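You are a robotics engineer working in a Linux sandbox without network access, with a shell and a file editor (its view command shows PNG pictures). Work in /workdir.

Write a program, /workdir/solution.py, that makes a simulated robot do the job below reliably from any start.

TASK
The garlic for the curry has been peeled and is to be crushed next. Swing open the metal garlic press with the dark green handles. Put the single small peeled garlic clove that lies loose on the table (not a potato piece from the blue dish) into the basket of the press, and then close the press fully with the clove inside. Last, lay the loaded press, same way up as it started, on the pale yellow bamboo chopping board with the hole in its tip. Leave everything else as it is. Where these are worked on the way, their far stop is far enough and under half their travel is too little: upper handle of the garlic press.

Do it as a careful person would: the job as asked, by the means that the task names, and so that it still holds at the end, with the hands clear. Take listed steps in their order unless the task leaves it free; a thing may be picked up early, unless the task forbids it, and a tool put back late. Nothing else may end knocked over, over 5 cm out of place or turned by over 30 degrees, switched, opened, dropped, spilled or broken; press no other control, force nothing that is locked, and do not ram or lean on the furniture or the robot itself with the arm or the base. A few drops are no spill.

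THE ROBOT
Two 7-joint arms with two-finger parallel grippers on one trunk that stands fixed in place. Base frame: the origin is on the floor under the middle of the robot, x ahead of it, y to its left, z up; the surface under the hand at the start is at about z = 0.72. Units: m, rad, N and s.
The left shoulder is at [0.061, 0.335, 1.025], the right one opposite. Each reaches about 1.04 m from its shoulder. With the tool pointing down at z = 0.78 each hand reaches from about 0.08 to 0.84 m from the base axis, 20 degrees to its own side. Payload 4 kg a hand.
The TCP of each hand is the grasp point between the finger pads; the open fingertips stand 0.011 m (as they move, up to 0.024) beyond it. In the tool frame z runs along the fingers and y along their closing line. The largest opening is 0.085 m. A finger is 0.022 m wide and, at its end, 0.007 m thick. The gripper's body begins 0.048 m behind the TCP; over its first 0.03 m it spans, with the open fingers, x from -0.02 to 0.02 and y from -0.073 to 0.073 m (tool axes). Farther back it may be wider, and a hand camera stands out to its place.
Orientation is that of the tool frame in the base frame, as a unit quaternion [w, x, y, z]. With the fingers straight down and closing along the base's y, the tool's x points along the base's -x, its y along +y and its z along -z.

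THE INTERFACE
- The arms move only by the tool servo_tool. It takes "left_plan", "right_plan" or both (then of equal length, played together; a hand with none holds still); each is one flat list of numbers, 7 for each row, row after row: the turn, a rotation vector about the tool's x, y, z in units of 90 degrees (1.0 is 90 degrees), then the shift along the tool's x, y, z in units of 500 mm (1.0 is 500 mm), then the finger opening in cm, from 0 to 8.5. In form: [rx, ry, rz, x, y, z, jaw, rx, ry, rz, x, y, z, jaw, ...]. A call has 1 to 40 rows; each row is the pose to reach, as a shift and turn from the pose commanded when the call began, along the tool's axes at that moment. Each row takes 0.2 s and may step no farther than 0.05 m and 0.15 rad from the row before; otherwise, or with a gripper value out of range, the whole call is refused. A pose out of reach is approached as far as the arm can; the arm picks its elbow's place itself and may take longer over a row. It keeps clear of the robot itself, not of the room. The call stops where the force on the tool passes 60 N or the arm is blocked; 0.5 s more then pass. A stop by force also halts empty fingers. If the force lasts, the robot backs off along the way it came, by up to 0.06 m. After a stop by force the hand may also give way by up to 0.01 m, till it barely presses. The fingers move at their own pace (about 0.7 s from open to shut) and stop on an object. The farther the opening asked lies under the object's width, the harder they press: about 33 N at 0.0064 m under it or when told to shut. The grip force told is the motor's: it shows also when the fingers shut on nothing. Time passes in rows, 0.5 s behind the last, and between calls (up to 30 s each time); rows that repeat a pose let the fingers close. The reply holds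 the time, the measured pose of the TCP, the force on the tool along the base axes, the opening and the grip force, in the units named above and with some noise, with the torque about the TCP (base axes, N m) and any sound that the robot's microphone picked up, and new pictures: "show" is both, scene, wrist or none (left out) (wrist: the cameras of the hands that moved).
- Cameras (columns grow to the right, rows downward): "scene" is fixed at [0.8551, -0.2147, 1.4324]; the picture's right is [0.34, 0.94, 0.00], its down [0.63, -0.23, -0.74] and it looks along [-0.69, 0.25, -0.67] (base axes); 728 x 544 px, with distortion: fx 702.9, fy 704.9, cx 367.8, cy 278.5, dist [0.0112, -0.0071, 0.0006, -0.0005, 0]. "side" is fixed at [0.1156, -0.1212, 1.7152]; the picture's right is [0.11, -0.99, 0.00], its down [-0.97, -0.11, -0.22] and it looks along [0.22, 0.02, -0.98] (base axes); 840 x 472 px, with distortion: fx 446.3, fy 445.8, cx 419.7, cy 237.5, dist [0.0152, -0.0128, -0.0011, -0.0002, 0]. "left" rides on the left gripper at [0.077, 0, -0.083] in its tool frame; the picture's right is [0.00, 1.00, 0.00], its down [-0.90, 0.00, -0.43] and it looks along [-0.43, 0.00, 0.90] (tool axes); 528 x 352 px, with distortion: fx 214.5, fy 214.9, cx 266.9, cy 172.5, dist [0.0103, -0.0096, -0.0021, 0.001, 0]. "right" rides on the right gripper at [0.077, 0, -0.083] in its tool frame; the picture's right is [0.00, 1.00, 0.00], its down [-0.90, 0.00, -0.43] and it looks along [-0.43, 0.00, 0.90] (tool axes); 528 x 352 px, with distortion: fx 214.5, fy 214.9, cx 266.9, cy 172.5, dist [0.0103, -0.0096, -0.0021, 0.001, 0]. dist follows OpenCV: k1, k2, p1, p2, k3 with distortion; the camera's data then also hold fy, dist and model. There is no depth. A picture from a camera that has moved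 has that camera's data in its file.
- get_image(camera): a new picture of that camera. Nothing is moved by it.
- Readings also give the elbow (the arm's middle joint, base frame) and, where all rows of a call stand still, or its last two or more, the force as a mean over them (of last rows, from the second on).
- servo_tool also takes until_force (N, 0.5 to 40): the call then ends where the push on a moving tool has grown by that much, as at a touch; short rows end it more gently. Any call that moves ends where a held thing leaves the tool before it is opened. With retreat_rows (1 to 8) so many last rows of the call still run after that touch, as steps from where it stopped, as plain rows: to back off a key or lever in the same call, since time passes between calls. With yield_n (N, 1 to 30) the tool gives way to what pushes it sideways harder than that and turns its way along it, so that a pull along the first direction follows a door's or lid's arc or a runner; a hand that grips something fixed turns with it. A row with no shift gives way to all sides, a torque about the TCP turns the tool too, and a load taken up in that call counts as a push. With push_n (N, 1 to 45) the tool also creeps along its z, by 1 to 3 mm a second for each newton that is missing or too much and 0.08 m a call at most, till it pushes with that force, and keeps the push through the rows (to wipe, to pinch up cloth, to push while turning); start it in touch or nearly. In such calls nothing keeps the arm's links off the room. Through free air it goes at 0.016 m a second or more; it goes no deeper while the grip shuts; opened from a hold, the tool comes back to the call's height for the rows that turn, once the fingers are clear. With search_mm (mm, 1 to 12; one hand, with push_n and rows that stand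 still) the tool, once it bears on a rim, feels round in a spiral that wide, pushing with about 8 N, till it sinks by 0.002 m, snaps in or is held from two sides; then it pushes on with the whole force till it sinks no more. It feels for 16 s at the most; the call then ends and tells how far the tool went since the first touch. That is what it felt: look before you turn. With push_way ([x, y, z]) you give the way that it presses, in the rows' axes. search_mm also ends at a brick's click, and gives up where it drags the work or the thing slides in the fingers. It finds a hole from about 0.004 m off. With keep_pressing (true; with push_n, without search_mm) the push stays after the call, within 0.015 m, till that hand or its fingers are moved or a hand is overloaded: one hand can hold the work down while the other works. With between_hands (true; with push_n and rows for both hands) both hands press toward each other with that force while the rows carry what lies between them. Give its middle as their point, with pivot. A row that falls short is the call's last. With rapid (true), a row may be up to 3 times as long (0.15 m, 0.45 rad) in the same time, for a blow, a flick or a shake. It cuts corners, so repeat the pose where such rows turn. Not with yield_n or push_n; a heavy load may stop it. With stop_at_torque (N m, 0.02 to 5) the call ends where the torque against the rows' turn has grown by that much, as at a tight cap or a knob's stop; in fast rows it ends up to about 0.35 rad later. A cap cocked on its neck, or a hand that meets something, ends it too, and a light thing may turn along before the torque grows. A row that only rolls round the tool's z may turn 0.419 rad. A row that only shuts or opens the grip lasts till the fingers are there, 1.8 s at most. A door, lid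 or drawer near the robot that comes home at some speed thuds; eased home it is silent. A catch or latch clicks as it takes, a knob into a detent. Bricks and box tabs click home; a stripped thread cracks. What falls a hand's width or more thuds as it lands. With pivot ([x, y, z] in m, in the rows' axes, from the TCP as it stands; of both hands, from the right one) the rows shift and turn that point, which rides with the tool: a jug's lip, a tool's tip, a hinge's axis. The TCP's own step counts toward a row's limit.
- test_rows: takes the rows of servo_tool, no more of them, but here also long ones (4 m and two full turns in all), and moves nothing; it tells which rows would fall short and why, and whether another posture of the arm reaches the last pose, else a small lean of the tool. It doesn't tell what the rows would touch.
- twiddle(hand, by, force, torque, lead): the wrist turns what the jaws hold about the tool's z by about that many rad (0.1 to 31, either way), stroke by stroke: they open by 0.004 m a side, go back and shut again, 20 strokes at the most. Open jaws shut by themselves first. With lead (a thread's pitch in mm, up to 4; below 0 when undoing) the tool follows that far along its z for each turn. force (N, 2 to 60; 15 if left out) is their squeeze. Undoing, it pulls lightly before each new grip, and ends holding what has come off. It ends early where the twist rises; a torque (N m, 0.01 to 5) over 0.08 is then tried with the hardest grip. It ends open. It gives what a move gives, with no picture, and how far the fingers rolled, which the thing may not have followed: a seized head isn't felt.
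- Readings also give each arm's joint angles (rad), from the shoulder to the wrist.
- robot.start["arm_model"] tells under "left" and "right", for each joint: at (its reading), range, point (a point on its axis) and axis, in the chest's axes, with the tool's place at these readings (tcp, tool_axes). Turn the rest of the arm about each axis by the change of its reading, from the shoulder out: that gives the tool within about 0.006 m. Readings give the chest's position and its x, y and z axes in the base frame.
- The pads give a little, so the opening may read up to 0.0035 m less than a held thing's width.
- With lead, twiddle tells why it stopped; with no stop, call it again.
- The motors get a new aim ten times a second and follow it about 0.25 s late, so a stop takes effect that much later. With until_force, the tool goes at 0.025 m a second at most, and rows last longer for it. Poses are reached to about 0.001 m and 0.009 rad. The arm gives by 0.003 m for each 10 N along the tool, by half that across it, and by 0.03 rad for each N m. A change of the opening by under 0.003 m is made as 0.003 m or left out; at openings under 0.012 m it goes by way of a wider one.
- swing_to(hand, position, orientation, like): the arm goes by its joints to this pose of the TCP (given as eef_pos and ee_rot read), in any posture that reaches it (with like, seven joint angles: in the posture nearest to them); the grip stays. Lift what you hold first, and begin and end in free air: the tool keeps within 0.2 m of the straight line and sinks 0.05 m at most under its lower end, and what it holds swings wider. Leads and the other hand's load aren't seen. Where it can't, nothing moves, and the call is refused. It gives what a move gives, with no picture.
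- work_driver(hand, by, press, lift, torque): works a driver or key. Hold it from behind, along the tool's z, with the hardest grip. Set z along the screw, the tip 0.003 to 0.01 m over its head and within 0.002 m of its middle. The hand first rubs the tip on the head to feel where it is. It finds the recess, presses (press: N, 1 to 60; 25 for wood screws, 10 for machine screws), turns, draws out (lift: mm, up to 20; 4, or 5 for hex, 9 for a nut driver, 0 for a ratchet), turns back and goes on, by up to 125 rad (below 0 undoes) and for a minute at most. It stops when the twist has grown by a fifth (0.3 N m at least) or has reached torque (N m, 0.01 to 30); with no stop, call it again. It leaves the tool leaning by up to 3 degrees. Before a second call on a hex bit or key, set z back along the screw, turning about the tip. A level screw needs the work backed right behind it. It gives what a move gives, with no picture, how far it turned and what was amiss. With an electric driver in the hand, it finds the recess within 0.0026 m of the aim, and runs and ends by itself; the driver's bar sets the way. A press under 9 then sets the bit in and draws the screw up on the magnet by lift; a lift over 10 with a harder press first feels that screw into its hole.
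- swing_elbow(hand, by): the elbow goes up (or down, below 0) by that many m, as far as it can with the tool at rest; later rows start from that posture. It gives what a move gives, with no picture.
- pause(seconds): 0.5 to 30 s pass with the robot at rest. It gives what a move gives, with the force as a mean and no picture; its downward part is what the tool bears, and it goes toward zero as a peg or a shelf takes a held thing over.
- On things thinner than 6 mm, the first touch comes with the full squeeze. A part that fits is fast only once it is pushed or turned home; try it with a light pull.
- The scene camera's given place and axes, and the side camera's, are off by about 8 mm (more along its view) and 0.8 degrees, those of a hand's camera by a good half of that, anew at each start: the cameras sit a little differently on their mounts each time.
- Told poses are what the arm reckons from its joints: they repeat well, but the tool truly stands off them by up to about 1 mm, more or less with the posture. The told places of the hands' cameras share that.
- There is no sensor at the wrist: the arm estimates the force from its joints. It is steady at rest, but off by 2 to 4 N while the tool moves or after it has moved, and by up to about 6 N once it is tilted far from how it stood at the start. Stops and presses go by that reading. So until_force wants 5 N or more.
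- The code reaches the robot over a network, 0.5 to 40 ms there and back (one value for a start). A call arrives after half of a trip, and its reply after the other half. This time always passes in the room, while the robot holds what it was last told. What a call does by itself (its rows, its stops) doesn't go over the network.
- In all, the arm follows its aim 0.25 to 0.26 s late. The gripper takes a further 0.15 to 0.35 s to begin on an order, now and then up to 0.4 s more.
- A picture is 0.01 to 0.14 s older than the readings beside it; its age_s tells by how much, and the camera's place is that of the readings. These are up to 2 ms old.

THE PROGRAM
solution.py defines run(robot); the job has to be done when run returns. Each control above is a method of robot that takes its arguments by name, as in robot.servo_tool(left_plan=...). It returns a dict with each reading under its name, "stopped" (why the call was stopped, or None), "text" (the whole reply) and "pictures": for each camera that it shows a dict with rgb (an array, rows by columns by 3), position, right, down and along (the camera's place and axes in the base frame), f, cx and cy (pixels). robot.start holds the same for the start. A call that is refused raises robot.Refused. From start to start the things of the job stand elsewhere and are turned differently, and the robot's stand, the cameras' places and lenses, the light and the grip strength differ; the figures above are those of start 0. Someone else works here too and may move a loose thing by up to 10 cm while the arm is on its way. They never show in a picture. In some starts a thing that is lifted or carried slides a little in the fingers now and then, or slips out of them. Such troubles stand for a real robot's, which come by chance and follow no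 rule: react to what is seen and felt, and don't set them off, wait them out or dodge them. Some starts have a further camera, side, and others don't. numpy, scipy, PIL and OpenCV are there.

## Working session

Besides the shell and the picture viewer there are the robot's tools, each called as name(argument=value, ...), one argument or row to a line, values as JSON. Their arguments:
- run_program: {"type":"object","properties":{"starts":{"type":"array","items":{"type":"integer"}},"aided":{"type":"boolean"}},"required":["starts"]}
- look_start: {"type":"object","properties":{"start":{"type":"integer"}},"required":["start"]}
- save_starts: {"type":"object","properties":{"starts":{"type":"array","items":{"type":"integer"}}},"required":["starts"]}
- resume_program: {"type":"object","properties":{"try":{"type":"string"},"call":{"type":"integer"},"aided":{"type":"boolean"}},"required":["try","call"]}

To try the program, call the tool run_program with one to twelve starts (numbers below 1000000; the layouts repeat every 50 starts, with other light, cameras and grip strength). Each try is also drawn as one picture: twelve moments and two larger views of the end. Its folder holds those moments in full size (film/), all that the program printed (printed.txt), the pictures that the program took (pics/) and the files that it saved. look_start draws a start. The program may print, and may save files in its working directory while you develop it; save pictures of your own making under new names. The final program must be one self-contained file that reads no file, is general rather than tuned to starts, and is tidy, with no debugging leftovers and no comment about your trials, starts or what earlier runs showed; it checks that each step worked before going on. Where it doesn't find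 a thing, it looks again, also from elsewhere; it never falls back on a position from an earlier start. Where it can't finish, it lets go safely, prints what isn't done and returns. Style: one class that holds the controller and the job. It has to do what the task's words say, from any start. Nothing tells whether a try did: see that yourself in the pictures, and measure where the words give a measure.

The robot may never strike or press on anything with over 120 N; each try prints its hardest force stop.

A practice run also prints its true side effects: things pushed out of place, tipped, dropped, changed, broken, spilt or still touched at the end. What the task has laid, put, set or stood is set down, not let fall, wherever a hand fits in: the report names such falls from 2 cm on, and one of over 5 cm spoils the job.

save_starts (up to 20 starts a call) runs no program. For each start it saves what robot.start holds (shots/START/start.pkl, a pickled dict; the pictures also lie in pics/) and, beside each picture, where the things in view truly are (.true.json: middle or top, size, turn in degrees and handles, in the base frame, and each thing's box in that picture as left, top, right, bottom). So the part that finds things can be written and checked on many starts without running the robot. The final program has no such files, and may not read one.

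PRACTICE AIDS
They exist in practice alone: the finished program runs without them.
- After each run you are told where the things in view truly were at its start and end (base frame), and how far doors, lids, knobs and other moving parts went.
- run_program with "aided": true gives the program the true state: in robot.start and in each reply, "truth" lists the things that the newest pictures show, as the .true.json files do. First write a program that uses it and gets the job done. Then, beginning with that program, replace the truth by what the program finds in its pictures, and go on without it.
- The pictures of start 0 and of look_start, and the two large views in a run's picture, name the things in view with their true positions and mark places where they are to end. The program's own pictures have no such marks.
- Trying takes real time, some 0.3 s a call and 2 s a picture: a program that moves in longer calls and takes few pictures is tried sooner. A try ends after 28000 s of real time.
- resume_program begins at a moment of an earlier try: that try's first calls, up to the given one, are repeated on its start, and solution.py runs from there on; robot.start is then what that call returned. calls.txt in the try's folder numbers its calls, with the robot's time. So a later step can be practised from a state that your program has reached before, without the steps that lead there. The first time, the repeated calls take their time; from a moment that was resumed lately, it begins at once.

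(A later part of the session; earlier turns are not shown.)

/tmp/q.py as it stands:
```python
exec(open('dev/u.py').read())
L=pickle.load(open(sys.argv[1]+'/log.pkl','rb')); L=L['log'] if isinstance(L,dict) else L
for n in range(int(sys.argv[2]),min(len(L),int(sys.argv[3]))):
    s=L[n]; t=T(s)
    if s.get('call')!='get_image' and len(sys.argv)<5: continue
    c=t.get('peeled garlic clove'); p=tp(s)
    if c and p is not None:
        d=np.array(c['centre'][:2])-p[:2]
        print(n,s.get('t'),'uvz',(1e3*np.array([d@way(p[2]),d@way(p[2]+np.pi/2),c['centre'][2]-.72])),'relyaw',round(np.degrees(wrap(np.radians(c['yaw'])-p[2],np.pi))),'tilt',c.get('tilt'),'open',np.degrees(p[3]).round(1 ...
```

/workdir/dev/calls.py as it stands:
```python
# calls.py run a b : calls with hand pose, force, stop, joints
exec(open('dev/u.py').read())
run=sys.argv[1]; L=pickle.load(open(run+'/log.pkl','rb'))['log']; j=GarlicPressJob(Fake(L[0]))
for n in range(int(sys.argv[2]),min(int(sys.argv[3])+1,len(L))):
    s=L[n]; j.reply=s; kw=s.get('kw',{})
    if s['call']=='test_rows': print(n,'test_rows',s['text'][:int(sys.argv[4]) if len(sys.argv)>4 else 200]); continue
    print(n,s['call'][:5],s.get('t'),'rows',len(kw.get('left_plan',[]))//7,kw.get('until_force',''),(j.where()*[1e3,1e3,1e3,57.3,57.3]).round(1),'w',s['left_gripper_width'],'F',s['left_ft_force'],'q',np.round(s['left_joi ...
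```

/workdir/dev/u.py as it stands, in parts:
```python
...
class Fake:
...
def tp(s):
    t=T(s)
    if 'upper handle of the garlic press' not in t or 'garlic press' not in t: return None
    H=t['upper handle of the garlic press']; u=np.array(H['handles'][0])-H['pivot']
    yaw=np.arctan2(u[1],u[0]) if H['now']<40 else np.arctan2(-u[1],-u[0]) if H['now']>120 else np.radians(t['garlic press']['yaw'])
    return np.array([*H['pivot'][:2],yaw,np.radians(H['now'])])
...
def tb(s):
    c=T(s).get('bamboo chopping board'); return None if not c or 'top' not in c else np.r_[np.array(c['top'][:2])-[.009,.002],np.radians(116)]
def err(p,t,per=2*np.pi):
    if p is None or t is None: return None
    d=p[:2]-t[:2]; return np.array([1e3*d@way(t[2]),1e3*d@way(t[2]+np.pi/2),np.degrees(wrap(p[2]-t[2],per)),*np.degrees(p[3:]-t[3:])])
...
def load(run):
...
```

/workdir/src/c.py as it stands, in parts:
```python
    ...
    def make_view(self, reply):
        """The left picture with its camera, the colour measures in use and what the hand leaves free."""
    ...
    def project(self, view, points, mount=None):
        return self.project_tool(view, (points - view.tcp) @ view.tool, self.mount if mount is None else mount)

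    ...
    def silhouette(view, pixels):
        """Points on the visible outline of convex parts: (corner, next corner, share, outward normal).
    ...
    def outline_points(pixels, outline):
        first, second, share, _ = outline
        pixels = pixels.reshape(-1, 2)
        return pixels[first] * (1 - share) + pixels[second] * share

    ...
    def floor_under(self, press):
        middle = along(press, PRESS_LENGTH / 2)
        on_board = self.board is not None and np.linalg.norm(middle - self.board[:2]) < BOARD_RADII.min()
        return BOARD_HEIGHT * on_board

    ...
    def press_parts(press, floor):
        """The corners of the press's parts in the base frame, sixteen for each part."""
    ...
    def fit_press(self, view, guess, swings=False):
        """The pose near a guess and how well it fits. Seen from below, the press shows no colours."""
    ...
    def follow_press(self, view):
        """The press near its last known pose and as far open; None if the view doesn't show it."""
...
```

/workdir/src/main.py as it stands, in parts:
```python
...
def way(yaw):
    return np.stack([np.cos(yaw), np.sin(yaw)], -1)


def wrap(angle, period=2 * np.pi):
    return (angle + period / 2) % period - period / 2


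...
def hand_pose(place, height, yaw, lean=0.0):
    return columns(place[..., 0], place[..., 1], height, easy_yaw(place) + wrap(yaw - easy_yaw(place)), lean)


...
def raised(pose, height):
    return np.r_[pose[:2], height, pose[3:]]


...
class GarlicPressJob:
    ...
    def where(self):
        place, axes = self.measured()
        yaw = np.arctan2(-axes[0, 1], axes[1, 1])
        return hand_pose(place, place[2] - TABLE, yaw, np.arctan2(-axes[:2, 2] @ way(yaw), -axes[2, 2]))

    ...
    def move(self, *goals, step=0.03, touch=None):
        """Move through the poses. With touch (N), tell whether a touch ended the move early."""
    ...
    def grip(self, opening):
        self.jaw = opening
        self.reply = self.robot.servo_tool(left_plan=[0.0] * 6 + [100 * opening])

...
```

run_program(
  starts=[0,2,8,11],
  aided=true,
)

```text
start 0: the program ran to its end; ended at 252 s after 156 calls; force stops 0; side effects: none; picture: runs/031_start0/film.png
truly, at the start (base frame, m): upper handle of the garlic press middle [0.349, -0.057, 0.752], turned to -0.0 degrees (shut 0.0, open 125.0); peeled garlic clove middle [0.233, -0.169, 0.725], turned -69.0 degrees; basket of the garlic press top [0.414, -0.077, 0.726], turned 163.0 degrees; garlic press middle [0.359, -0.06, 0.738], turned 163.0 degrees; bamboo chopping board top [0.478, 0.189, 0.73], turned 90.0 degrees; rice cooker COOK key middle [0.584, -0.489, 0.86], slid to -0.0 (shut 0.0, open 0.002); rice cooker lid middle [0.425, -0.56, 0.901], turned to -0.0 degrees (shut 0.0, open 92.0); rice cooker OFF key middle [0.584, -0.514, 0.86], slid to -0.0 (shut 0.0, open 0.002); onion skin middle [0.53, 0.013, 0.751], turned 86.0 degrees; piece of carrot middle [0.399, -0.304, 0.737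], turned -25.0 degrees; piece of carrot middle [0.403, -0.341, 0.738], turned 112.0 degrees; carrot peeling middle [0.54, 0.052, 0.746], turned 94.0 degrees; piece of potato middle [0.533, -0.295, 0.735], turned -87.0 degrees; carrot peeling middle [0.547, 0.061, 0.743], turned 91.0 degrees; blue dish middle [0.545, -0.325, 0.743], turned 90.0 degrees; piece of potato middle [0.516, -0.337, 0.734], turned -41.0 degrees
truly, at the end (base frame, m): upper handle of the garlic press middle [0.476, 0.186, 0.763], turned to -0.0 degrees (shut 0.0, open 125.0); peeled garlic clove middle [-12.581, 79.193, -99.995], turned -97.0 degrees; basket of the garlic press top [0.446, 0.248, 0.736], turned -64.0 degrees; garlic press middle [0.471, 0.196, 0.749], turned -64.0 degrees; bamboo chopping board top [0.478, 0.189, 0.73], turned 90.0 degrees; rice cooker lid middle [0.425, -0.56, 0.901], turned to -0.0 degrees (shut 0.0, open 92.0); bamboo chopping board middle [0.468, 0.199, 0.725], turned 116.0 degrees; peeled onion middle [0.31, 0.206, 0.749], turned 130.0 degrees; carrot peeling middle [0.547, 0.061, 0.743], turned 91.0 degrees; carrot peeling middle [0.54, 0.052, 0.746], turned 94.0 degrees; onion skin middle [0.546, 0.032, 0.744], turned 90.0 degrees; curry plate middle [0.705, 0.285, 0.742], turned 90.0 degrees; onion skin middle [0.53, 0.013, 0.751], turned 86.0 degrees; outer onion layer middle [0.577, 0.043, 0.751], turned 90.0 degrees; onion skin middle [0.595, 0.046, 0.737], turned 90.0 degrees; folded paper box middle [0.564, 0.0, 0.74], turned 79.0 degrees
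truly, parts that move: upper handle of the garlic press turns from 0 (shut) to 125 (open) degrees: -0 at the start, -0 to 125 on the way, -0 at the end; rice cooker COOK key slides from 0 (shut) to 2 (open) mm: -0 at the start, -0 to -0 on the way, -0 at the end; rice cooker lid turns from 0 (shut) to 92 (open) degrees: -0 at the start, -0 to -0 on the way, -0 at the end; rice cooker OFF key slides from 0 (shut) to 2 (open) mm: -0 at the start, -0 to -0 on the way, -0 at the end; rice cooker WARM key slides from 0 (shut) to 2 (open) mm: -0 at the start, -0 to -0 on the way, -0 at the end
The loaded press lies shut on the board.
calls 157 t 252.1 cpu 7

start 2: the program ran to its end; ended at 458 s after 244 calls; force stops 0; side effects: none; picture: runs/031_start2/film.png
truly, at the start (base frame, m): upper handle of the garlic press middle [0.304, -0.06, 0.752], turned to -0.0 degrees (shut 0.0, open 125.0); peeled garlic clove middle [0.327, -0.182, 0.725], turned 66.0 degrees; basket of the garlic press top [0.312, 0.008, 0.726], turned -96.0 degrees; garlic press middle [0.306, -0.05, 0.738], turned -96.0 degrees; bamboo chopping board top [0.528, 0.139, 0.73], turned 90.0 degrees; small black dish middle [0.52, -0.235, 0.73], turned 90.0 degrees; block of curry roux middle [0.412, -0.221, 0.733], turned 90.0 degrees; block of curry roux middle [0.412, -0.259, 0.733], turned 90.0 degrees; block of curry roux middle [0.379, -0.221, 0.733], turned 90.0 degrees; roux tray middle [0.395, -0.24, 0.73], turned 90.0 degrees; block of curry roux middle [0.379, -0.259, 0.733], turned 90.0 degrees; piece of carrot middle [0.449, -0.354, 0.737], turned -25.0 degrees; dial middle [0.69, -0.235, 0.768], turned to 0.0 degrees (shut 0.0, open 355.0); piece of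 carrot middle [0.413, -0.345, 0.738], turned 109.0 degrees; bamboo chopping board middle [0.519, 0.149, 0.725], turned 116.0 degrees; piece of potato middle [0.583, -0.345, 0.735], turned -87.0 degrees
truly, at the end (base frame, m): upper handle of the garlic press middle [0.526, 0.135, 0.763], turned to -0.0 degrees (shut 0.0, open 125.0); peeled garlic clove middle [-12.531, 79.148, -99.995], turned 82.0 degrees; basket of the garlic press top [0.496, 0.196, 0.736], turned -64.0 degrees; garlic press middle [0.522, 0.144, 0.749], turned -64.0 degrees; bamboo chopping board top [0.528, 0.139, 0.73], turned 90.0 degrees; bamboo chopping board middle [0.519, 0.149, 0.725], turned 116.0 degrees; rice cooker lid middle [0.475, -0.61, 0.901], turned to -0.0 degrees (shut 0.0, open 92.0); peeled onion middle [0.36, 0.156, 0.749], turned 130.0 degrees; carrot peeling middle [0.597, 0.011, 0.743], turned 91.0 degrees; carrot peeling middle [0.59, 0.002, 0.746], turned 94.0 degrees; onion skin middle [0.596, -0.018, 0.744], turned 90.0 degrees; curry plate middle [0.755, 0.235, 0.742], turned 90.0 degrees; onion skin middle [0.58, -0.037, 0.751], turned 86.0 degrees; outer onion layer middle [0.627, -0.007, 0.751], turned 90.0 degrees; onion skin middle [0.645, -0.003, 0.737], turned 90.0 degrees; folded paper box middle [0.614, -0.05, 0.74], turned 79.0 degrees
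truly, parts that move: upper handle of the garlic press turns from 0 (shut) to 125 (open) degrees: -0 at the start, -0 to 125 on the way, -0 at the end; dial turns from 0 (shut) to 355 (open) degrees: 0 at the start, 0 to 0 on the way, 0 at the end; rice cooker lid turns from 0 (shut) to 92 (open) degrees: -0 at the start, -0 to -0 on the way, -0 at the end; rice cooker COOK key slides from 0 (shut) to 2 (open) mm: -0 at the start, -0 to -0 on the way, -0 at the end; rice cooker OFF key slides from 0 (shut) to 2 (open) mm: -0 at the start, -0 to -0 on the way, -0 at the end
While closing the press: the press is not where it was.
While closing the press: the press is not where it was.
While closing the press: the press is not where it was.
While closing the press: the press is not where it was.
While closing the press: the press is not where it was.
While closing the press: the press is not where it was.
While closing the press: the press is not where it was.
The loaded press lies shut on the board.
calls 245 t 457.6 cpu 11

start 8: the program ran to its end; ended at 774 s after 399 calls; force stops 0; side effects: clove on the floor; clove was dropped, not set down; picture: runs/031_start8/film.png
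truly, at the start (base frame, m): upper handle of the garlic press middle [0.302, -0.025, 0.752], turned to -0.0 degrees (shut 0.0, open 125.0); peeled garlic clove middle [0.249, 0.055, 0.725], turned -78.0 degrees; basket of the garlic press top [0.367, -0.047, 0.726], turned 162.0 degrees; garlic press middle [0.312, -0.029, 0.738], turned 162.0 degrees; bamboo chopping board top [0.479, 0.239, 0.73], turned 90.0 degrees; rice cooker COOK key middle [0.584, -0.439, 0.86], slid to -0.0 (shut 0.0, open 0.002); piece of potato middle [0.533, -0.245, 0.735], turned -87.0 degrees; dial middle [0.64, -0.135, 0.768], turned to 0.0 degrees (shut 0.0, open 355.0); blue dish middle [0.545, -0.275, 0.743], turned 90.0 degrees; bamboo chopping board middle [0.469, 0.249, 0.725], turned 116.0 degrees; piece of potato middle [0.516, -0.288, 0.734], turned -41.0 degrees; piece of potato middle [0.575, -0.261, 0.737], turned 41.0 degrees; rice cooker OFF key middle [0.584, -0.464, 0.86], slid to -0.0 (shut 0.0, open 0.002); small black dish middle [0.47, -0.135, 0.73], turned 90.0 degrees; piece of carrot middle [0.399, -0.254, 0.737], turned -25.0 degrees; piece of potato middle [0.558, -0.307, 0.736], turned -125.0 degrees
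truly, at the end (base frame, m): upper handle of the garlic press middle [0.469, 0.159, 0.828], turned to 125.0 degrees (shut 0.0, open 125.0); peeled garlic clove middle [0.31, -0.201, 0.004], turned 118.0 degrees; basket of the garlic press top [0.441, 0.079, 0.726], turned -109.0 degrees; garlic press middle [0.422, 0.024, 0.738], turned -109.0 degrees; bamboo chopping board top [0.479, 0.239, 0.73], turned 90.0 degrees; onion skin middle [0.53, 0.062, 0.751], turned 86.0 degrees; rice cooker lid middle [0.425, -0.51, 0.901], turned to -0.0 degrees (shut 0.0, open 92.0); carrot peeling middle [0.54, 0.102, 0.746], turned 94.0 degrees; onion skin middle [0.546, 0.082, 0.744], turned 90.0 degrees; outer onion layer middle [0.577, 0.093, 0.751], turned 90.0 degrees; carrot peeling middle [0.547, 0.111, 0.743], turned 91.0 degrees; onion end middle [0.529, 0.01, 0.726], turned 110.0 degrees; folded paper box middle [0.564, 0.05, 0.74], turned 79.0 degrees; onion skin middle [0.595, 0.096, 0.737], turned 90.0 degrees; onion end middle [0.581, -0.001, 0.732], turned -70.0 degrees; bamboo chopping board middle [0.469, 0.249, 0.725], turned 116.0 degrees
truly, parts that move: upper handle of the garlic press turns from 0 (shut) to 125 (open) degrees: -0 at the start, -0 to 125 on the way, 125 at the end; rice cooker COOK key slides from 0 (shut) to 2 (open) mm: -0 at the start, -0 to -0 on the way, -0 at the end; dial turns from 0 (shut) to 355 (open) degrees: 0 at the start, 0 to 0 on the way, 0 at the end; rice cooker OFF key slides from 0 (shut) to 2 (open) mm: -0 at the start, -0 to -0 on the way, -0 at the end; rice cooker lid turns from 0 (shut) to 92 (open) degrees: -0 at the start, -0 to -0 on the way, -0 at the end; rice cooker WARM key slides from 0 (shut) to 2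 (open) mm: -0 at the start, -0 to -0 on the way, -0 at the end
While opening the press: the press is not where it was.
While putting the clove into the basket: the arm stopped (stopped in row 5 (left hand): the held thing left the tool; the commanded pose is now the measured one).
While putting the clove into the basket: the clove is nowhere to be seen.
While putting the clove into the basket: the clove is nowhere to be seen.
While putting the clove into the basket: the clove is nowhere to be seen.
While putting the clove into the basket: the clove is nowhere to be seen.
While putting the clove into the basket: the clove is nowhere to be seen.
While putting the clove into the basket: the clove is nowhere to be seen.
While putting the clove into the basket: the clove is nowhere to be seen.
Not done: putting the clove into the basket and what follows it.
calls 400 t 773.7 cpu 31

start 11: the program ran to its end; ended at 242 s after 148 calls; force stops 0; side effects: none; picture: runs/031_start11/film.png
truly, at the start (base frame, m): upper handle of the garlic press middle [0.37, 0.024, 0.752], turned to -0.0 degrees (shut 0.0, open 125.0); peeled garlic clove middle [0.574, -0.101, 0.725], turned -8.0 degrees; basket of the garlic press top [0.361, -0.044, 0.726], turned 82.0 degrees; garlic press middle [0.369, 0.013, 0.738], turned 82.0 degrees; bamboo chopping board top [0.579, 0.189, 0.73], turned 90.0 degrees; peeled onion middle [0.41, 0.206, 0.749], turned 130.0 degrees; block of curry roux middle [0.428, -0.171, 0.733], turned 90.0 degrees; block of curry roux middle [0.461, -0.171, 0.733], turned 90.0 degrees; block of curry roux middle [0.428, -0.209, 0.733], turned 90.0 degrees; block of curry roux middle [0.461, -0.209, 0.733], turned 90.0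 degrees; roux tray middle [0.445, -0.19, 0.73], turned 90.0 degrees; piece of carrot middle [0.463, -0.296, 0.738], turned 109.0 degrees; small black dish middle [0.57, -0.185, 0.73], turned 90.0 degrees; piece of carrot middle [0.499, -0.304, 0.737], turned -25.0 degrees; piece of carrot middle [0.443, -0.328, 0.736], turned 90.0 degrees; white dish middle [0.475, -0.325, 0.74], turned 90.0 degrees
truly, at the end (base frame, m): upper handle of the garlic press middle [0.577, 0.185, 0.763], turned to -0.0 degrees (shut 0.0, open 125.0); peeled garlic clove middle [-12.452, 79.2, -100.005], turned 141.0 degrees; basket of the garlic press top [0.547, 0.246, 0.736], turned -64.0 degrees; garlic press middle [0.572, 0.194, 0.749], turned -64.0 degrees; bamboo chopping board top [0.579, 0.189, 0.73], turned 90.0 degrees; bamboo chopping board middle [0.569, 0.199, 0.725], turned 116.0 degrees; peeled onion middle [0.41, 0.206, 0.749], turned 130.0 degrees; rice cooker lid middle [0.525, -0.56, 0.901], turned to -0.0 degrees (shut 0.0, open 92.0); carrot peeling middle [0.647, 0.061, 0.743], turned 91.0 degrees; carrot peeling middle [0.64, 0.052, 0.746], turned 94.0 degrees; onion skin middle [0.646, 0.032, 0.744], turned 90.0 degrees; curry plate middle [0.805, 0.285, 0.742], turned 90.0 degrees; onion skin middle [0.63, 0.012, 0.751], turned 86.0 degrees; outer onion layer middle [0.677, 0.043, 0.751], turned 90.0 degrees; onion skin middle [0.695, 0.046, 0.737], turned 90.0 degrees; folded paper box middle [0.664, 0.0, 0.74], turned 79.0 degrees
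truly, parts that move: upper handle of the garlic press turns from 0 (shut) to 125 (open) degrees: -0 at the start, -0 to 125 on the way, -0 at the end; rice cooker lid turns from 0 (shut) to 92 (open) degrees: -0 at the start, -0 to -0 on the way, -0 at the end; rice cooker OFF key slides from 0 (shut) to 2 (open) mm: -0 at the start, -0 to -0 on the way, -0 at the end; dial turns from 0 (shut) to 355 (open) degrees: 0 at the start, 0 to 0 on the way, 0 at the end
While putting the clove into the basket: the arm stopped (stopped in row 4 (left hand): the held thing left the tool; the commanded pose is now the measured one).
The loaded press lies shut on the board.
calls 149 t 242.4 cpu 7
```

```bash
cd /workdir; for s in 8 11 0 2; do echo "=== $s"; python3 dev/rep.py runs/031_start$s | grep -A9 "== load_clove" | head -24; done
```

```text
=== 8
73 130.5 == load_clove
  73 work_place None
  77 see_clove [250.  55. 104.] [0.4 0.5 2.1]
  79 see_clove [250.  54. 101.] [ 0.8  0.7 -0.9]
  82 grasp None w 0.014 F [-0.6, -0.1, 2.0] h [251.  54.  28. 101.   0.] 
84 146.0 == let_go
87 150.2 == take_stock
  90 see_press [451. 108. 251. 125.] [-2.8  0.4 -0.1  0. ]
  93 follow_press [450. 105. 251. 125.] [-0.1  0.3  0.2  0. ]
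  93 basket_is_filled False w 0.0341 F [-0.6, 0.1, -1.5] h [436.  66. 110.  71.  -0.] 
93 162.0 == load_clove
  93 work_place None
  97 see_clove None None
  101 see_clove None None
  104 see_clove None None
  107 see_clove None None
  110 see_clove None None
  113 see_clove None None
  116 see_clove None None
  119 see_clove None None
--
136 248.9 == load_clove
  136 work_place None
  140 see_clove None None
=== 11
63 103.9 == load_clove
  63 work_place None
  67 see_clove [ 573. -101.  173.] [-1.1  0.2  1.4]
  69 see_clove [ 572. -100.  172.] [-2.   0.6 -0.4]
  72 grasp None w 0.014 F [-0.9, -1.0, 2.1] h [ 572. -100.   28.   -8.   -0.] 
  79 carry None w 0.014 F [-0.5, -0.8, 1.1] h [428.  76.  68.  74.   0.] 
  80 follow_press [441. 124. 254. 125.] [0.8 0.6 0.  0. ]
81 129.4 == let_go
84 133.5 == take_stock
  87 see_press [443. 127. 254. 125.] [-2.3  1.5 -0.1  0. ]
=== 0
57 101.4 == load_clove
  57 work_place None
  61 see_clove None None
  65 see_clove [ 232. -168.  112.] [-1.4 -0.1  1.3]
  68 see_clove None None
  72 see_clove [ 233. -168.  114.] [-0.8 -0.   3. ]
  76 grasp None w 0.0145 F [0.4, -0.5, -0.6] h [ 233. -170.   27.  114.   -0.] 
  82 carry None w 0.0145 F [-0.8, 1.1, 0.6] h [359.  68.  67.  75.   0.] 
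  83 follow_press [371. 116. 255. 125.] [ 0.7 -0.5 -0.   0. ]
  86 set_down None w 0.022 F [-0.2, -0.2, -1.1] h [364.  88.  52.  75.   0.] 
=== 2
55 97.7 == load_clove
  55 work_place None
  59 see_clove [ 326. -184.   67.] [-1.8 -0.1  1.2]
  61 see_clove [ 325. -185.   65.] [-3.4  0.2 -1.2]
  64 grasp None w 0.0148 F [0.1, 2.1, 0.2] h [ 325. -185.   27.   65.   -0.] 
  69 carry None w 0.0144 F [-0.6, -0.3, -0.6] h [388.  66.  68.  75.   0.] 
  70 follow_press [402. 113. 254. 125.] [ 1.5  0.9 -0.4  0. ]
  73 set_down None w 0.022 F [0.0, 1.8, 1.6] h [394.  87.  52.  74.  -0.] 
74 123.4 == take_stock
  78 see_press [401. 116. 255. 125.] [-1.4  0.  -0.1  0. ]
```

```bash
cd /workdir; python3 dev/rep.py runs/031_start2 | grep -A14 "== close_press" | head -60
```

```text
81 138.7 == close_press
  81 work_place None
  85 follow_press [398. 106. 255. 125.] [ 9.7 -0.3  0.5  0. ]
85 152.0 == let_go
88 157.5 == take_stock
  91 see_press [402. 116. 255. 125.] [-1.4  0.3 -0.1  0. ]
91 162.3 == take_stock
  93 see_press [402. 117. 255. 125.] [-1.7  0.2 -0.1  0. ]
  96 follow_press [400. 114. 255. 125.] [ 0.9 -0.3  0.2  0. ]
  96 basket_is_filled True w 0.0424 F [0.5, 0.0, 0.6] h [389.  74. 110.  75.  -0.] 
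96 170.6 == close_press
  96 work_place None
  100 follow_press [398. 105. 255. 125.] [10.1 -0.4  0.4  0. ]
100 184.0 == let_go
103 189.4 == take_stock
  106 see_press [402. 116. 255. 125.] [-1.2  0.3 -0.1  0. ]
106 194.2 == take_stock
  108 see_press [402. 116. 255. 125.] [-1.3  0.4 -0.1  0. ]
  111 follow_press [400. 114. 255. 125.] [ 0.9 -0.5  0.2  0. ]
  111 basket_is_filled True w 0.0504 F [0.7, 1.3, 0.9] h [390.  72. 110.  74.   0.] 
111 202.5 == close_press
  111 work_place None
  115 follow_press [398. 106. 255. 125.] [ 9.9 -0.6  0.2  0. ]
115 215.8 == let_go
118 221.1 == take_stock
  121 see_press [402. 116. 255. 125.] [-1.3  0.3 -0.   0. ]
121 225.9 == take_stock
  123 see_press [402. 117. 255. 125.] [-1.9  0.3 -0.1  0. ]
  126 follow_press [400. 114. 255. 125.] [ 0.7 -0.3  0.2  0. ]
  126 basket_is_filled True w 0.0584 F [-1.1, 1.9, -0.2] h [390.  74. 110.  75.   0.] 
126 234.2 == close_press
  126 work_place None
  130 follow_press [398. 106. 255. 125.] [ 9.8 -0.2  0.4  0. ]
130 247.6 == let_go
133 253.0 == take_stock
  136 see_press [402. 116. 255. 125.] [-1.2  0.4 -0.1  0. ]
136 257.8 == take_stock
  138 see_press [402. 117. 255. 125.] [-1.7  0.2 -0.1  0. ]
  141 follow_press [401. 114. 255. 125.] [ 1.  -0.2  0.2  0. ]
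  141 basket_is_filled True w 0.0664 F [0.8, 1.1, 0.8] h [389.  74. 110.  75.  -0.] 
141 266.1 == close_press
  141 work_place None
  145 follow_press [398. 105. 255. 125.] [10.1 -0.2  0.5  0. ]
145 279.4 == let_go
148 284.7 == take_stock
  151 see_press [402. 116. 255. 125.] [-1.5  0.3 -0.1  0. ]
151 289.5 == take_stock
  153 see_press [402. 116. 255. 125.] [-1.4  0.1 -0.1  0. ]
  156 follow_press [400. 114. 255. 125.] [ 1.3 -0.6  0.2  0. ]
  156 basket_is_filled True w 0.0743 F [0.4, 0.3, -0.7] h [390.  73. 110.  75.   0.] 
156 297.8 == close_press
  156 work_place None
  160 follow_press [398. 106. 255. 125.] [ 9.6 -0.8  0.2  0. ]
160 311.1 == let_go
163 316.6 == take_stock
  166 see_press [402. 116. 255. 125.] [-1.5  0.4 -0.1  0. ]
166 321.3 == take_stock
  168 see_press [402. 116. 255. 125.] [-1.6  0.2 -0.   0. ]
  171 follow_press [400. 114. 255. 125.] [ 1.  -0.3  0.2  0. ]
  171 basket_is_filled True w 0.082 F [0.4, -0.5, 1.0] h [389.  74. 109.  75.   0.] 
```

```bash
cd /workdir; python3 dev/calls.py runs/031_start8 80 86;  python3 dev/calls.py runs/031_start11 71 83; python3 /tmp/q.py runs/031_start11 66 95; python3 /tmp/q.py runs/031_start0 66 95;python3 /tmp/q.py runs/031_start2 60 85; python3 dev/calls.py runs/031_start2 63 73; ls runs/031_start11/pics | tr '\n' ' '
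```

```text
80 servo 139.9 rows 2  [249.3  55.   50.6 101.1   0.1] w 0.0341 F [-0.2, 0.1, -0.4] q   
81 servo 141.6 rows 4 10.0 [250.7  54.3  27.1 101.1   0.1] w 0.0341 F [-0.5, -0.3, -0.5] q   
82 servo 142.9 rows 1  [250.9  54.2  27.9 101.1   0.2] w 0.014 F [-0.6, -0.1, 2.0] q   
83 servo 144.7 rows 6  [250.5  54.   66.   95.2  -0.2] w 0.0135 F [-0.7, -0.6, -0.2] q   
84 servo 146.0 rows 5  [250.7  54.4  67.7  70.9  -0.2] w 0.006 F [-0.9, -0.4, -0.8] q  stopped in row 5 (left hand): the held thing left the tool; the commanded pose is now the  
85 servo 147.2 rows 1  [250.8  54.4  67.6  70.9  -0.2] w 0.0341 F [-0.9, -0.6, -0.8] q   
86 servo 148.5 rows 4  [250.6  53.8 107.3  70.9  -0.2] w 0.0341 F [-1.4, -0.1, -1.0] q   
71 servo 115.4 rows 4 10.0 [ 572.4 -100.4   27.8   -8.5   -0.3] w 0.0346 F [-1.1, -0.9, 2.2] q   
72 servo 117.2 rows 1  [ 572.3 -100.4   27.7   -8.5   -0.3] w 0.014 F [-0.9, -1.0, 2.1] q   
73 servo 119.0 rows 6  [ 572.3 -100.9   68.3   -1.6    0.1] w 0.014 F [-1.2, -1.8, 1.1] q   
74 servo 120.7 rows 6  [ 572.9 -100.1   66.8   32.8    0.1] w 0.014 F [-0.8, -1.6, 1.4] q   
75 servo 122.4 rows 6  [ 572.  -100.5   66.7   67.7   -0.1] w 0.014 F [-1.2, 0.1, 0.5] q   
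76 servo 123.9 rows 5  [543.5 -64.8  67.1  74.4   0. ] w 0.014 F [-0.8, -1.3, 2.3] q   
77 servo 125.4 rows 5  [504.5 -18.3  67.4  74.4   0. ] w 0.014 F [0.1, -1.0, 0.7] q   
78 servo 126.9 rows 5  [466.5  29.5  66.5  74.4   0. ] w 0.014 F [-1.8, -1.6, 0.9] q   
79 servo 128.4 rows 5  [427.6  76.5  67.7  74.4   0. ] w 0.014 F [-0.5, -0.8, 1.1] q   
80 get_i None rows 0  [427.6  76.5  67.7  74.4   0. ] w 0.014 F [-0.5, -0.8, 1.1] q   ('P', array([ 441.,  125., -106.,  125.]))
81 servo 129.4 rows 4  [433.4  97.3  62.3  74.4   0. ] w 0.0011 F [-2.2, -1.0, 2.5] q  stopped in row 4 (left hand): the held thing left the tool; the commanded pose is now the  
82 servo 130.5 rows 1  [433.3  97.3  62.3  74.4   0. ] w 0.0335 F [-1.8, -1.0, 2.7] q   
83 servo 131.8 rows 4  [433.3  97.1 102.2  74.5   0. ] w 0.0335 F [-2.1, -2.8, 0.9] q   
67 None uvz [181.4 189.4   5. ] relyaw -82 tilt 7 open 125.0 [-1.9, -2.9, 2.0]
69 None uvz [181.4 189.4   5. ] relyaw -82 tilt 7 open 125.0 [-1.5, -0.7, 0.6]
80 None uvz [48.8  0.3 45. ] relyaw 1 tilt 7 open 125.0 [-0.5, -0.8, 1.1]
87 None uvz [27.2 -0.6 11. ] relyaw 70 tilt 166 open 125.0 [-0.7, 0.3, 2.8]
90 None uvz [27.2 -0.6 11. ] relyaw 70 tilt 166 open 125.0 [-0.2, -1.1, 2.9]
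94 None uvz [27.2 -0.6 11. ] relyaw 70 tilt 166 open 125.0 [-1.3, -2.2, 2.2]
68 None uvz [311.2 -60.6   5. ] relyaw 36 tilt 7 open 125.0 [-1.3, 0.0, 0.2]
72 None uvz [311.2 -60.6   5. ] relyaw 36 tilt 7 open 125.0 [-0.6, -0.3, 1.3]
83 None uvz [48.8 -0.4 45. ] relyaw -3 tilt 10 open 125.0 [-0.8, 1.1, 0.6]
91 None uvz [24.4  5.5 11. ] relyaw 9 tilt 7 open 125.0 [0.1, 0.7, 0.9]
94 None uvz [24.4  5.5 11. ] relyaw 9 tilt 7 open 125.0 [0.4, 0.3, -1.1]
61 None uvz [306.    6.1   5. ] relyaw -9 tilt 7 open 125.0 [0.1, 0.3, 0.8]
70 None uvz [46.6  0.2 45. ] relyaw 7 tilt 15 open 125.0 [-0.6, -0.3, -0.6]
78 None uvz [26.  -4.3 11. ] relyaw 7 tilt 7 open 125.0 [0.0, 0.7, 0.6]
81 None uvz [26.  -4.3 11. ] relyaw 7 tilt 7 open 125.0 [-0.1, 0.8, 0.5]
63 servo 107.5 rows 4 10.0 [ 325.3 -185.4   26.9   64.7    0.1] w 0.0344 F [-0.1, 1.1, 1.4] q   
64 servo 109.4 rows 1  [ 325.3 -185.4   26.9   64.7   -0.1] w 0.0148 F [0.1, 2.1, 0.2] q   
65 servo 111.1 rows 6  [ 324.8 -185.    67.4   69.4   -0.2] w 0.0144 F [-0.1, 1.8, 0.4] q   
66 servo 112.9 rows 6  [ 339.8 -125.5   67.1   75.5    0.2] w 0.0144 F [-0.4, 0.4, -0.8] q   
67 servo 114.6 rows 6  [358.3 -52.9  67.2  75.1  -0. ] w 0.0144 F [-0.7, -1.2, -0.2] q   
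68 servo 116.1 rows 5  [372.7   7.   67.3  75.5   0.1] w 0.0144 F [-0.3, -0.9, -1.6] q   
69 servo 117.7 rows 5  [387.9  65.6  67.8  75.1   0.1] w 0.0144 F [-0.6, -0.3, -0.6] q   
70 get_i None rows 0  [387.9  65.6  67.8  75.1   0.1] w 0.0144 F [-0.6, -0.3, -0.6] q   ('P', array([ 401.,  115., -105.,  125.]))
71 servo 119.1 rows 4  [393.5  86.4  62.3  74.5  -0.2] w 0.0144 F [0.8, -0.4, 1.9] q   
72 servo 120.4 rows 4 10.0 [394.   86.7  52.4  74.5  -0.2] w 0.0144 F [-0.1, 1.8, 1.4] q   
73 servo 121.9 rows 1  [394.   86.6  52.5  74.5  -0.2] w 0.022 F [0.0, 1.8, 1.6] q   
000_left.json 000_left.png 000_right.json 000_right.png 000_scene.json 000_scene.png 000_side.json 000_side.png 005_left.json 005_left.png 008_left.json 008_left.png 012_left.json 012_left.png 015_left.json 015_left.png 019_left.json 019_left.png 023_left.json 023_left.png 025_left.json 025_left.png 029_left.json 029_left.png 032_left.json 032_left.png 034_left.json 034_left.png 037_left.json 037_left.png 039_left.json 039_left.png 041_left.json 041_left.png 044_left.json 044_left.png 046_left.json 046_left.png 055_left.json 055_left.png 059_left.json 059_left.png 063_left.json 063_left.png 073_left.json 073_left.png 077_left.json 077_left.png 082_left.json 082_left.png 084_left.json 084_left.png 097_left.json 097_left.png 106_left.json 106_left.png 110_left.json 110_left.png 115_left.json 115_left.png 118_left.json 118_left.png 129_left.json 129_left.png 132_left.json 132_left.png 134_left.json 134_left.png 144_left.json 144_left.png 147_left.json 147_left.png 150_left.json 150_left.png 152_left.json 152_left.png 156_left.json 156_left.png 159_left.json 159_left.png 161_left.json 161_left.png 163_left.json 163_left.png 165_left.json 165_left.png 166_left.json 166_left.png 174_left.json 174_left.png 
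```

```bash
cd /workdir; cat > /tmp/b.py <<'E'

def run(robot):
    j=GarlicPressJob(robot); j.jaw=0.034
    def clove():
        r=robot.get_image(camera="left"); t={}
        for x in r['truth']: t.setdefault(x['name'],{}).update(x)
        return t.get('peeled garlic clove')
    def show(tag):
        c=clove(); q=j.reply; h=j.where()
        if c is None: print(tag,'gone'); return
        d=np.array(c['centre'][:2])-h[:2]
        print(tag,q['t'],'w',q['left_gripper_width'],q['left_gripper_force'],'Fz',q['left_ft_force'][2],'h',round(h[2]*1e3,1),'rel',np.round([1e3*d@way(h[3]),1e3*d@way(h[3]+1.57),1e3*(c['centre'][2]-.72-h[2])],1),'yaw',round(np.degrees(wrap(np.radians(c['yaw'])-h[3],np.pi))),'tilt',c['tilt'])
    here=j.where(); j.move(raised(here,0.015),step=0.003,touch=6); print('table touch',j.where()[2],j.reply['left_ft_force'])
    for h,jaw in ((0.025,0.012),(0.025,0.010),(0.025,0.0065),(0.0275,0.012),(0.0275,0.0065)):
        j.move(raised(j.where(),0.06)); c=clove()
        yaw=here[3]+wrap(np.radians(c['yaw'])-here[3],np.pi)
        hold=hand_pose(np.array(c['centre']),h,yaw); j.move(raised(hold,.05),hold,step=0.008); j.grip(jaw); print('---',h,jaw); show('grip')
        up=raised(hold,h+0.03)
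        j.move(up,step=0.016); show('up')
        for k in range(2):
            j.move(up+[0.03,0,0,0.5,0],up+[0,0,0,-0.5,0],up,step=0.016); show('waved')
        j.move(hold,step=0.004); j.grip(0.034)
E
cat src/main.py /tmp/b.py > solution.py
```

```text
(no output)
```

resume_program(
  try="031_start8",
  call=81,
  aided=true,
)

```text
start 8: the program ran to its end; ended at 229 s after 66 calls; force stops 0; side effects: none; picture: runs/032_start8/film.png
truly, at the start (base frame, m): upper handle of the garlic press middle [0.302, -0.025, 0.752], turned to -0.0 degrees (shut 0.0, open 125.0); peeled garlic clove middle [0.249, 0.055, 0.725], turned -78.0 degrees; basket of the garlic press top [0.367, -0.047, 0.726], turned 162.0 degrees; garlic press middle [0.312, -0.029, 0.738], turned 162.0 degrees; bamboo chopping board top [0.479, 0.239, 0.73], turned 90.0 degrees; rice cooker COOK key middle [0.584, -0.439, 0.86], slid to -0.0 (shut 0.0, open 0.002); piece of potato middle [0.533, -0.245, 0.735], turned -87.0 degrees; dial middle [0.64, -0.135, 0.768], turned to 0.0 degrees (shut 0.0, open 355.0); blue dish middle [0.545, -0.275, 0.743], turned 90.0 degrees; bamboo chopping board middle [0.469, 0.249, 0.725], turned 116.0 degrees; piece of potato middle [0.516, -0.288, 0.734], turned -41.0 degrees; piece of potato middle [0.575, -0.261, 0.737], turned 41.0 degrees; rice cooker OFF key middle [0.584, -0.464, 0.86], slid to -0.0 (shut 0.0, open 0.002); small black dish middle [0.47, -0.135, 0.73], turned 90.0 degrees; piece of carrot middle [0.399, -0.254, 0.737], turned -25.0 degrees; piece of potato middle [0.558, -0.307, 0.736], turned -125.0 degrees
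truly, at the end (base frame, m): upper handle of the garlic press middle [0.469, 0.159, 0.828], turned to 125.0 degrees (shut 0.0, open 125.0); peeled garlic clove middle [0.247, 0.055, 0.725], turned -79.0 degrees; basket of the garlic press top [0.441, 0.079, 0.726], turned -109.0 degrees; garlic press middle [0.422, 0.024, 0.738], turned -109.0 degrees; bamboo chopping board top [0.479, 0.239, 0.73], turned 90.0 degrees; block of curry roux middle [0.328, -0.121, 0.733], turned 90.0 degrees; peeled onion middle [0.31, 0.256, 0.749], turned 130.0 degrees; block of curry roux middle [0.361, -0.121, 0.733], turned 90.0 degrees; roux tray middle [0.345, -0.14, 0.73], turned 90.0 degrees; block of curry roux middle [0.328, -0.159, 0.733], turned 90.0 degrees; rice cooker lid middle [0.425, -0.51, 0.901], turned to -0.0 degrees (shut 0.0, open 92.0); block of curry roux middle [0.361, -0.159, 0.733], turned 90.0 degrees; carrot crumb middle [0.473, 0.211, 0.731], turned 90.0 degrees; onion skin middle [0.53, 0.062, 0.751], turned 86.0 degrees; onion end middle [0.529, 0.01, 0.726], turned 110.0 degrees; bamboo chopping board middle [0.469, 0.249, 0.725], turned 116.0 degrees
truly, parts that move: upper handle of the garlic press turns from 0 (shut) to 125 (open) degrees: -0 at the start, -0 to 125 on the way, 125 at the end; rice cooker COOK key slides from 0 (shut) to 2 (open) mm: -0 at the start, -0 to -0 on the way, -0 at the end; dial turns from 0 (shut) to 355 (open) degrees: 0 at the start, 0 to 0 on the way, 0 at the end; rice cooker OFF key slides from 0 (shut) to 2 (open) mm: -0 at the start, -0 to -0 on the way, -0 at the end; rice cooker lid turns from 0 (shut) to 92 (open) degrees: -0 at the start, -0 to -0 on the way, -0 at the end; rice cooker WARM key slides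 from 0 (shut) to 2 (open) mm: -0 at the start, -0 to -0 on the way, -0 at the end
table touch 0.023299999999999987 [-1.0, -0.4, 1.3]
--- 0.025 0.012
grip 147.0 w 0.0148 4.8 Fz 0.0 h 25.2 rel [  0.6   0.4 -20.2] yaw -1 tilt 8
up 148.2 w 0.0148 4.5 Fz -0.7 h 54.8 rel [ -0.1   0.5 -19.8] yaw -1 tilt 8
waved 152.2 w 0.0143 3.9 Fz -1.1 h 54.5 rel [  0.5   0.1 -19.5] yaw -5 tilt 13
waved 156.2 w 0.0143 4.6 Fz -1.5 h 55.1 rel [  0.4   0.4 -19.1] yaw -4 tilt 13
--- 0.025 0.01
grip 164.1 w 0.0148 11.7 Fz 0.3 h 24.2 rel [ -0.   -0.3 -18.2] yaw 0 tilt 8
up 165.3 w 0.0148 12.0 Fz -0.8 h 55.0 rel [ -0.1  -0.1 -19. ] yaw 0 tilt 8
waved 169.3 w 0.0148 12.2 Fz -0.4 h 55.0 rel [  0.1  -0.2 -19. ] yaw 0 tilt 8
waved 173.2 w 0.0148 12.3 Fz -1.0 h 54.9 rel [ -0.1   0.6 -18.9] yaw -1 tilt 8
--- 0.025 0.0065
grip 181.6 w 0.0148 19.7 Fz 0.2 h 24.9 rel [  0.1   0.1 -19.9] yaw 0 tilt 7
up 182.8 w 0.0148 20.4 Fz -1.3 h 55.0 rel [  0.1  -0.1 -19. ] yaw 0 tilt 7
waved 186.7 w 0.0148 19.9 Fz -1.2 h 55.2 rel [ -0.   -0.1 -19.2] yaw 0 tilt 7
waved 190.7 w 0.0148 20.0 Fz -0.9 h 54.7 rel [  0.1   0.6 -19.7] yaw 0 tilt 7
--- 0.0275 0.012
grip 198.3 w 0.0148 5.4 Fz -0.7 h 26.4 rel [  0.4  -0.2 -20.4] yaw 0 tilt 7
up 199.4 w 0.0148 5.4 Fz -0.4 h 58.0 rel [  0.5   0.1 -21. ] yaw 1 tilt 8
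waved 203.4 w 0.0148 6.0 Fz -0.3 h 57.7 rel [  0.5   0.1 -20.7] yaw 0 tilt 7
waved 207.4 w 0.0148 5.6 Fz -0.4 h 57.1 rel [  0.9   0.3 -21.1] yaw 0 tilt 8
--- 0.0275 0.0065
grip 215.8 w 0.0143 20.2 Fz -0.1 h 27.7 rel [ -1.2  -0.2 -22.7] yaw 0 tilt 7
up 216.9 w 0.0143 20.4 Fz -1.6 h 57.6 rel [ -0.9  -0.2 -22.6] yaw 0 tilt 7
waved 220.9 w 0.0143 20.5 Fz -1.2 h 57.2 rel [ -1.2   0.3 -22.2] yaw 0 tilt 7
waved 224.9 w 0.0143 20.6 Fz -1.0 h 57.6 rel [ -1.1  -0.3 -22.6] yaw 0 tilt 7
```

```bash
cd /workdir; cat > dev/t7.py <<'E'
# t7.py run n... : draw true press (green) and follow_press result (blue) -> /tmp/t.png
exec(open('dev/u.py').read())
run=sys.argv[1]; D=pickle.load(open(run+'/log.pkl','rb')); L=D['log']; j=GarlicPressJob(Fake(L[0])); j.mount=D['mount']; j.board=tb(L[0])
ims=[]
for n in map(int,sys.argv[2:]):
    s=L[n]; v=j.make_view(s); k=n
    while tp(L[k]) is None: k-=1
    t=tp(L[k]); j.press=t.copy(); p=j.follow_press(v); print(n,err(p,t),j.fit_press(v,t)[0])
    im=cv2.resize(s['pictures']['left']['rgb'],None,fx=2,fy=2,interpolation=cv2.INTER_CUBIC)
    for q,col in ((t,(0,255,0)),(p,(0,128,255))):
        if q is None: continue
        px=j.project(v,j.press_parts(q,j.floor_under(q)))
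        for x,y in j.outline_points(px,j.silhouette(v,px)): cv2.circle(im,(int(2*x+.5),int(2*y+.5)),1,col,-1)
    ims.append(im)
cv2.imwrite('/tmp/t.png',np.vstack(ims)[...,::-1])
E
python3 dev/t7.py runs/031_start2 85 100; python3 dev/rep.py runs/031_start0 | grep -A40 "== close_press";  python3 dev/rep.py runs/031_start11 | grep -A8 "== close_press"
```

```text
85 [ 9.7 -0.2  0.5  0. ] 0.49453875
100 [-0.7 -1.  -0.4  0. ] 0.48489562
94 155.0 == close_press
  94 work_place None
  98 follow_press [371. 117. 255. 125.] [-0.7 -1.  -0.4  0. ]
  101 follow_press [372. 118. 255. 125.] [-1.8 -0.8 -0.5  0. ]
  102 grasp None w 0.0227 F [-2.5, 1.3, -1.1] h [398. 210. 148. 255. -75.] 
  103 swing_handle False w 0.0227 F [-1.1, 1.1, 0.3] h [345.  21. 144. 255.   7.] 
  104 swing_handle False w 0.0227 F [-0.3, 0.2, 3.9] h [336. -12. 101. 254.  27.] 
106 184.8 == take_stock
  110 see_press [372. 120. 255.  24.] [-0.9 -2.3  0.4 -0.3]
110 193.2 == crush_clove
  113 follow_press [373. 121. 255.  24.] [-1.2 -1.7  0.1 -0.3]
  115 follow_press [374. 123. 254.  24.] [-3.4 -1.1 -0.1 -0.3]
119 207.3 == take_stock
  123 see_press [373. 110. 254.   0.] [ 0.7 -0.5 -0.3  0. ]
123 214.0 == take_stock
  125 see_press [374. 110. 254.   0.] [-0.3 -0.6 -0.1  0. ]
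125 215.0 == lay_on_board
  128 see_board [473. 188. 116.] [-0.5 -4.1 -0.1]
  131 follow_press [373. 111. 254.   0.] [-0.6 -1.5  0.1  0. ]
  133 follow_press [373. 110. 254.   0.] [-0.1 -1.   0.   0. ]
  136 follow_press [373. 110. 254.   0.] [-0.1 -0.9 -0.   0. ]
  137 grasp None w 0.0227 F [0.0, -0.8, -0.2] h [346.  12.  28.  74.   0.] 
  139 press_sag -1.0 [[0.349, 0.028, 0.778], 0] h [346.  12.  68.  81.   0.]
  141 press_sag -0.9 [[0.34, 0.025, 0.778], 0] h [346.  11.  68. 116.   0.]
  143 press_sag -1.0 [[0.387, 0.087, 0.779], 1] h [393.  73.  68. 116.   0.]
  145 press_sag -0.5 [[0.432, 0.146, 0.778], 0] h [438. 132.  67. 116.  -0.]
  147 press_sag -0.6 [[0.471, 0.196, 0.778], 0] h [477. 181.  67. 116.   0.]
  147 carry None w 0.0227 F [-1.3, 0.2, -2.8] h [477. 181.  67. 116.   0.] 
  148 see_board [472. 187. 121.] [-1.3 -3.3  5.4]
  150 set_down None w 0.0345 F [-0.1, -1.2, 0.2] h [477. 181.  38. 116.   0.] 
151 243.1 == take_stock
  155 see_press [433. 273. 296.   0.] [-0.  -1.  -0.1  0. ]
  155 see_board [473. 190. 117.] [ 1.  -4.8  1.4]
155 250.9 == let_go
90 146.9 == close_press
  90 work_place None
  94 follow_press [442. 128. 254. 125.] [-2.7 -0.3 -0.2  0. ]
  97 follow_press [442. 128. 254. 125.] [-2.7 -0.1 -0.1  0. ]
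  98 grasp None w 0.0227 F [0.4, -0.3, 2.5] h [468. 222. 148. 254. -75.] 
  99 swing_handle False w 0.0227 F [-1.2, 0.4, 4.5] h [414.  31. 146. 254.   7.] 
  100 swing_handle False w 0.0227 F [-0.6, 1.2, 2.9] h [404.  -3. 100. 254.  28.] 
102 176.0 == take_stock
  106 see_press [442. 133. 255.  20.] [-3.2 -0.1  0.3 -0.1]
```

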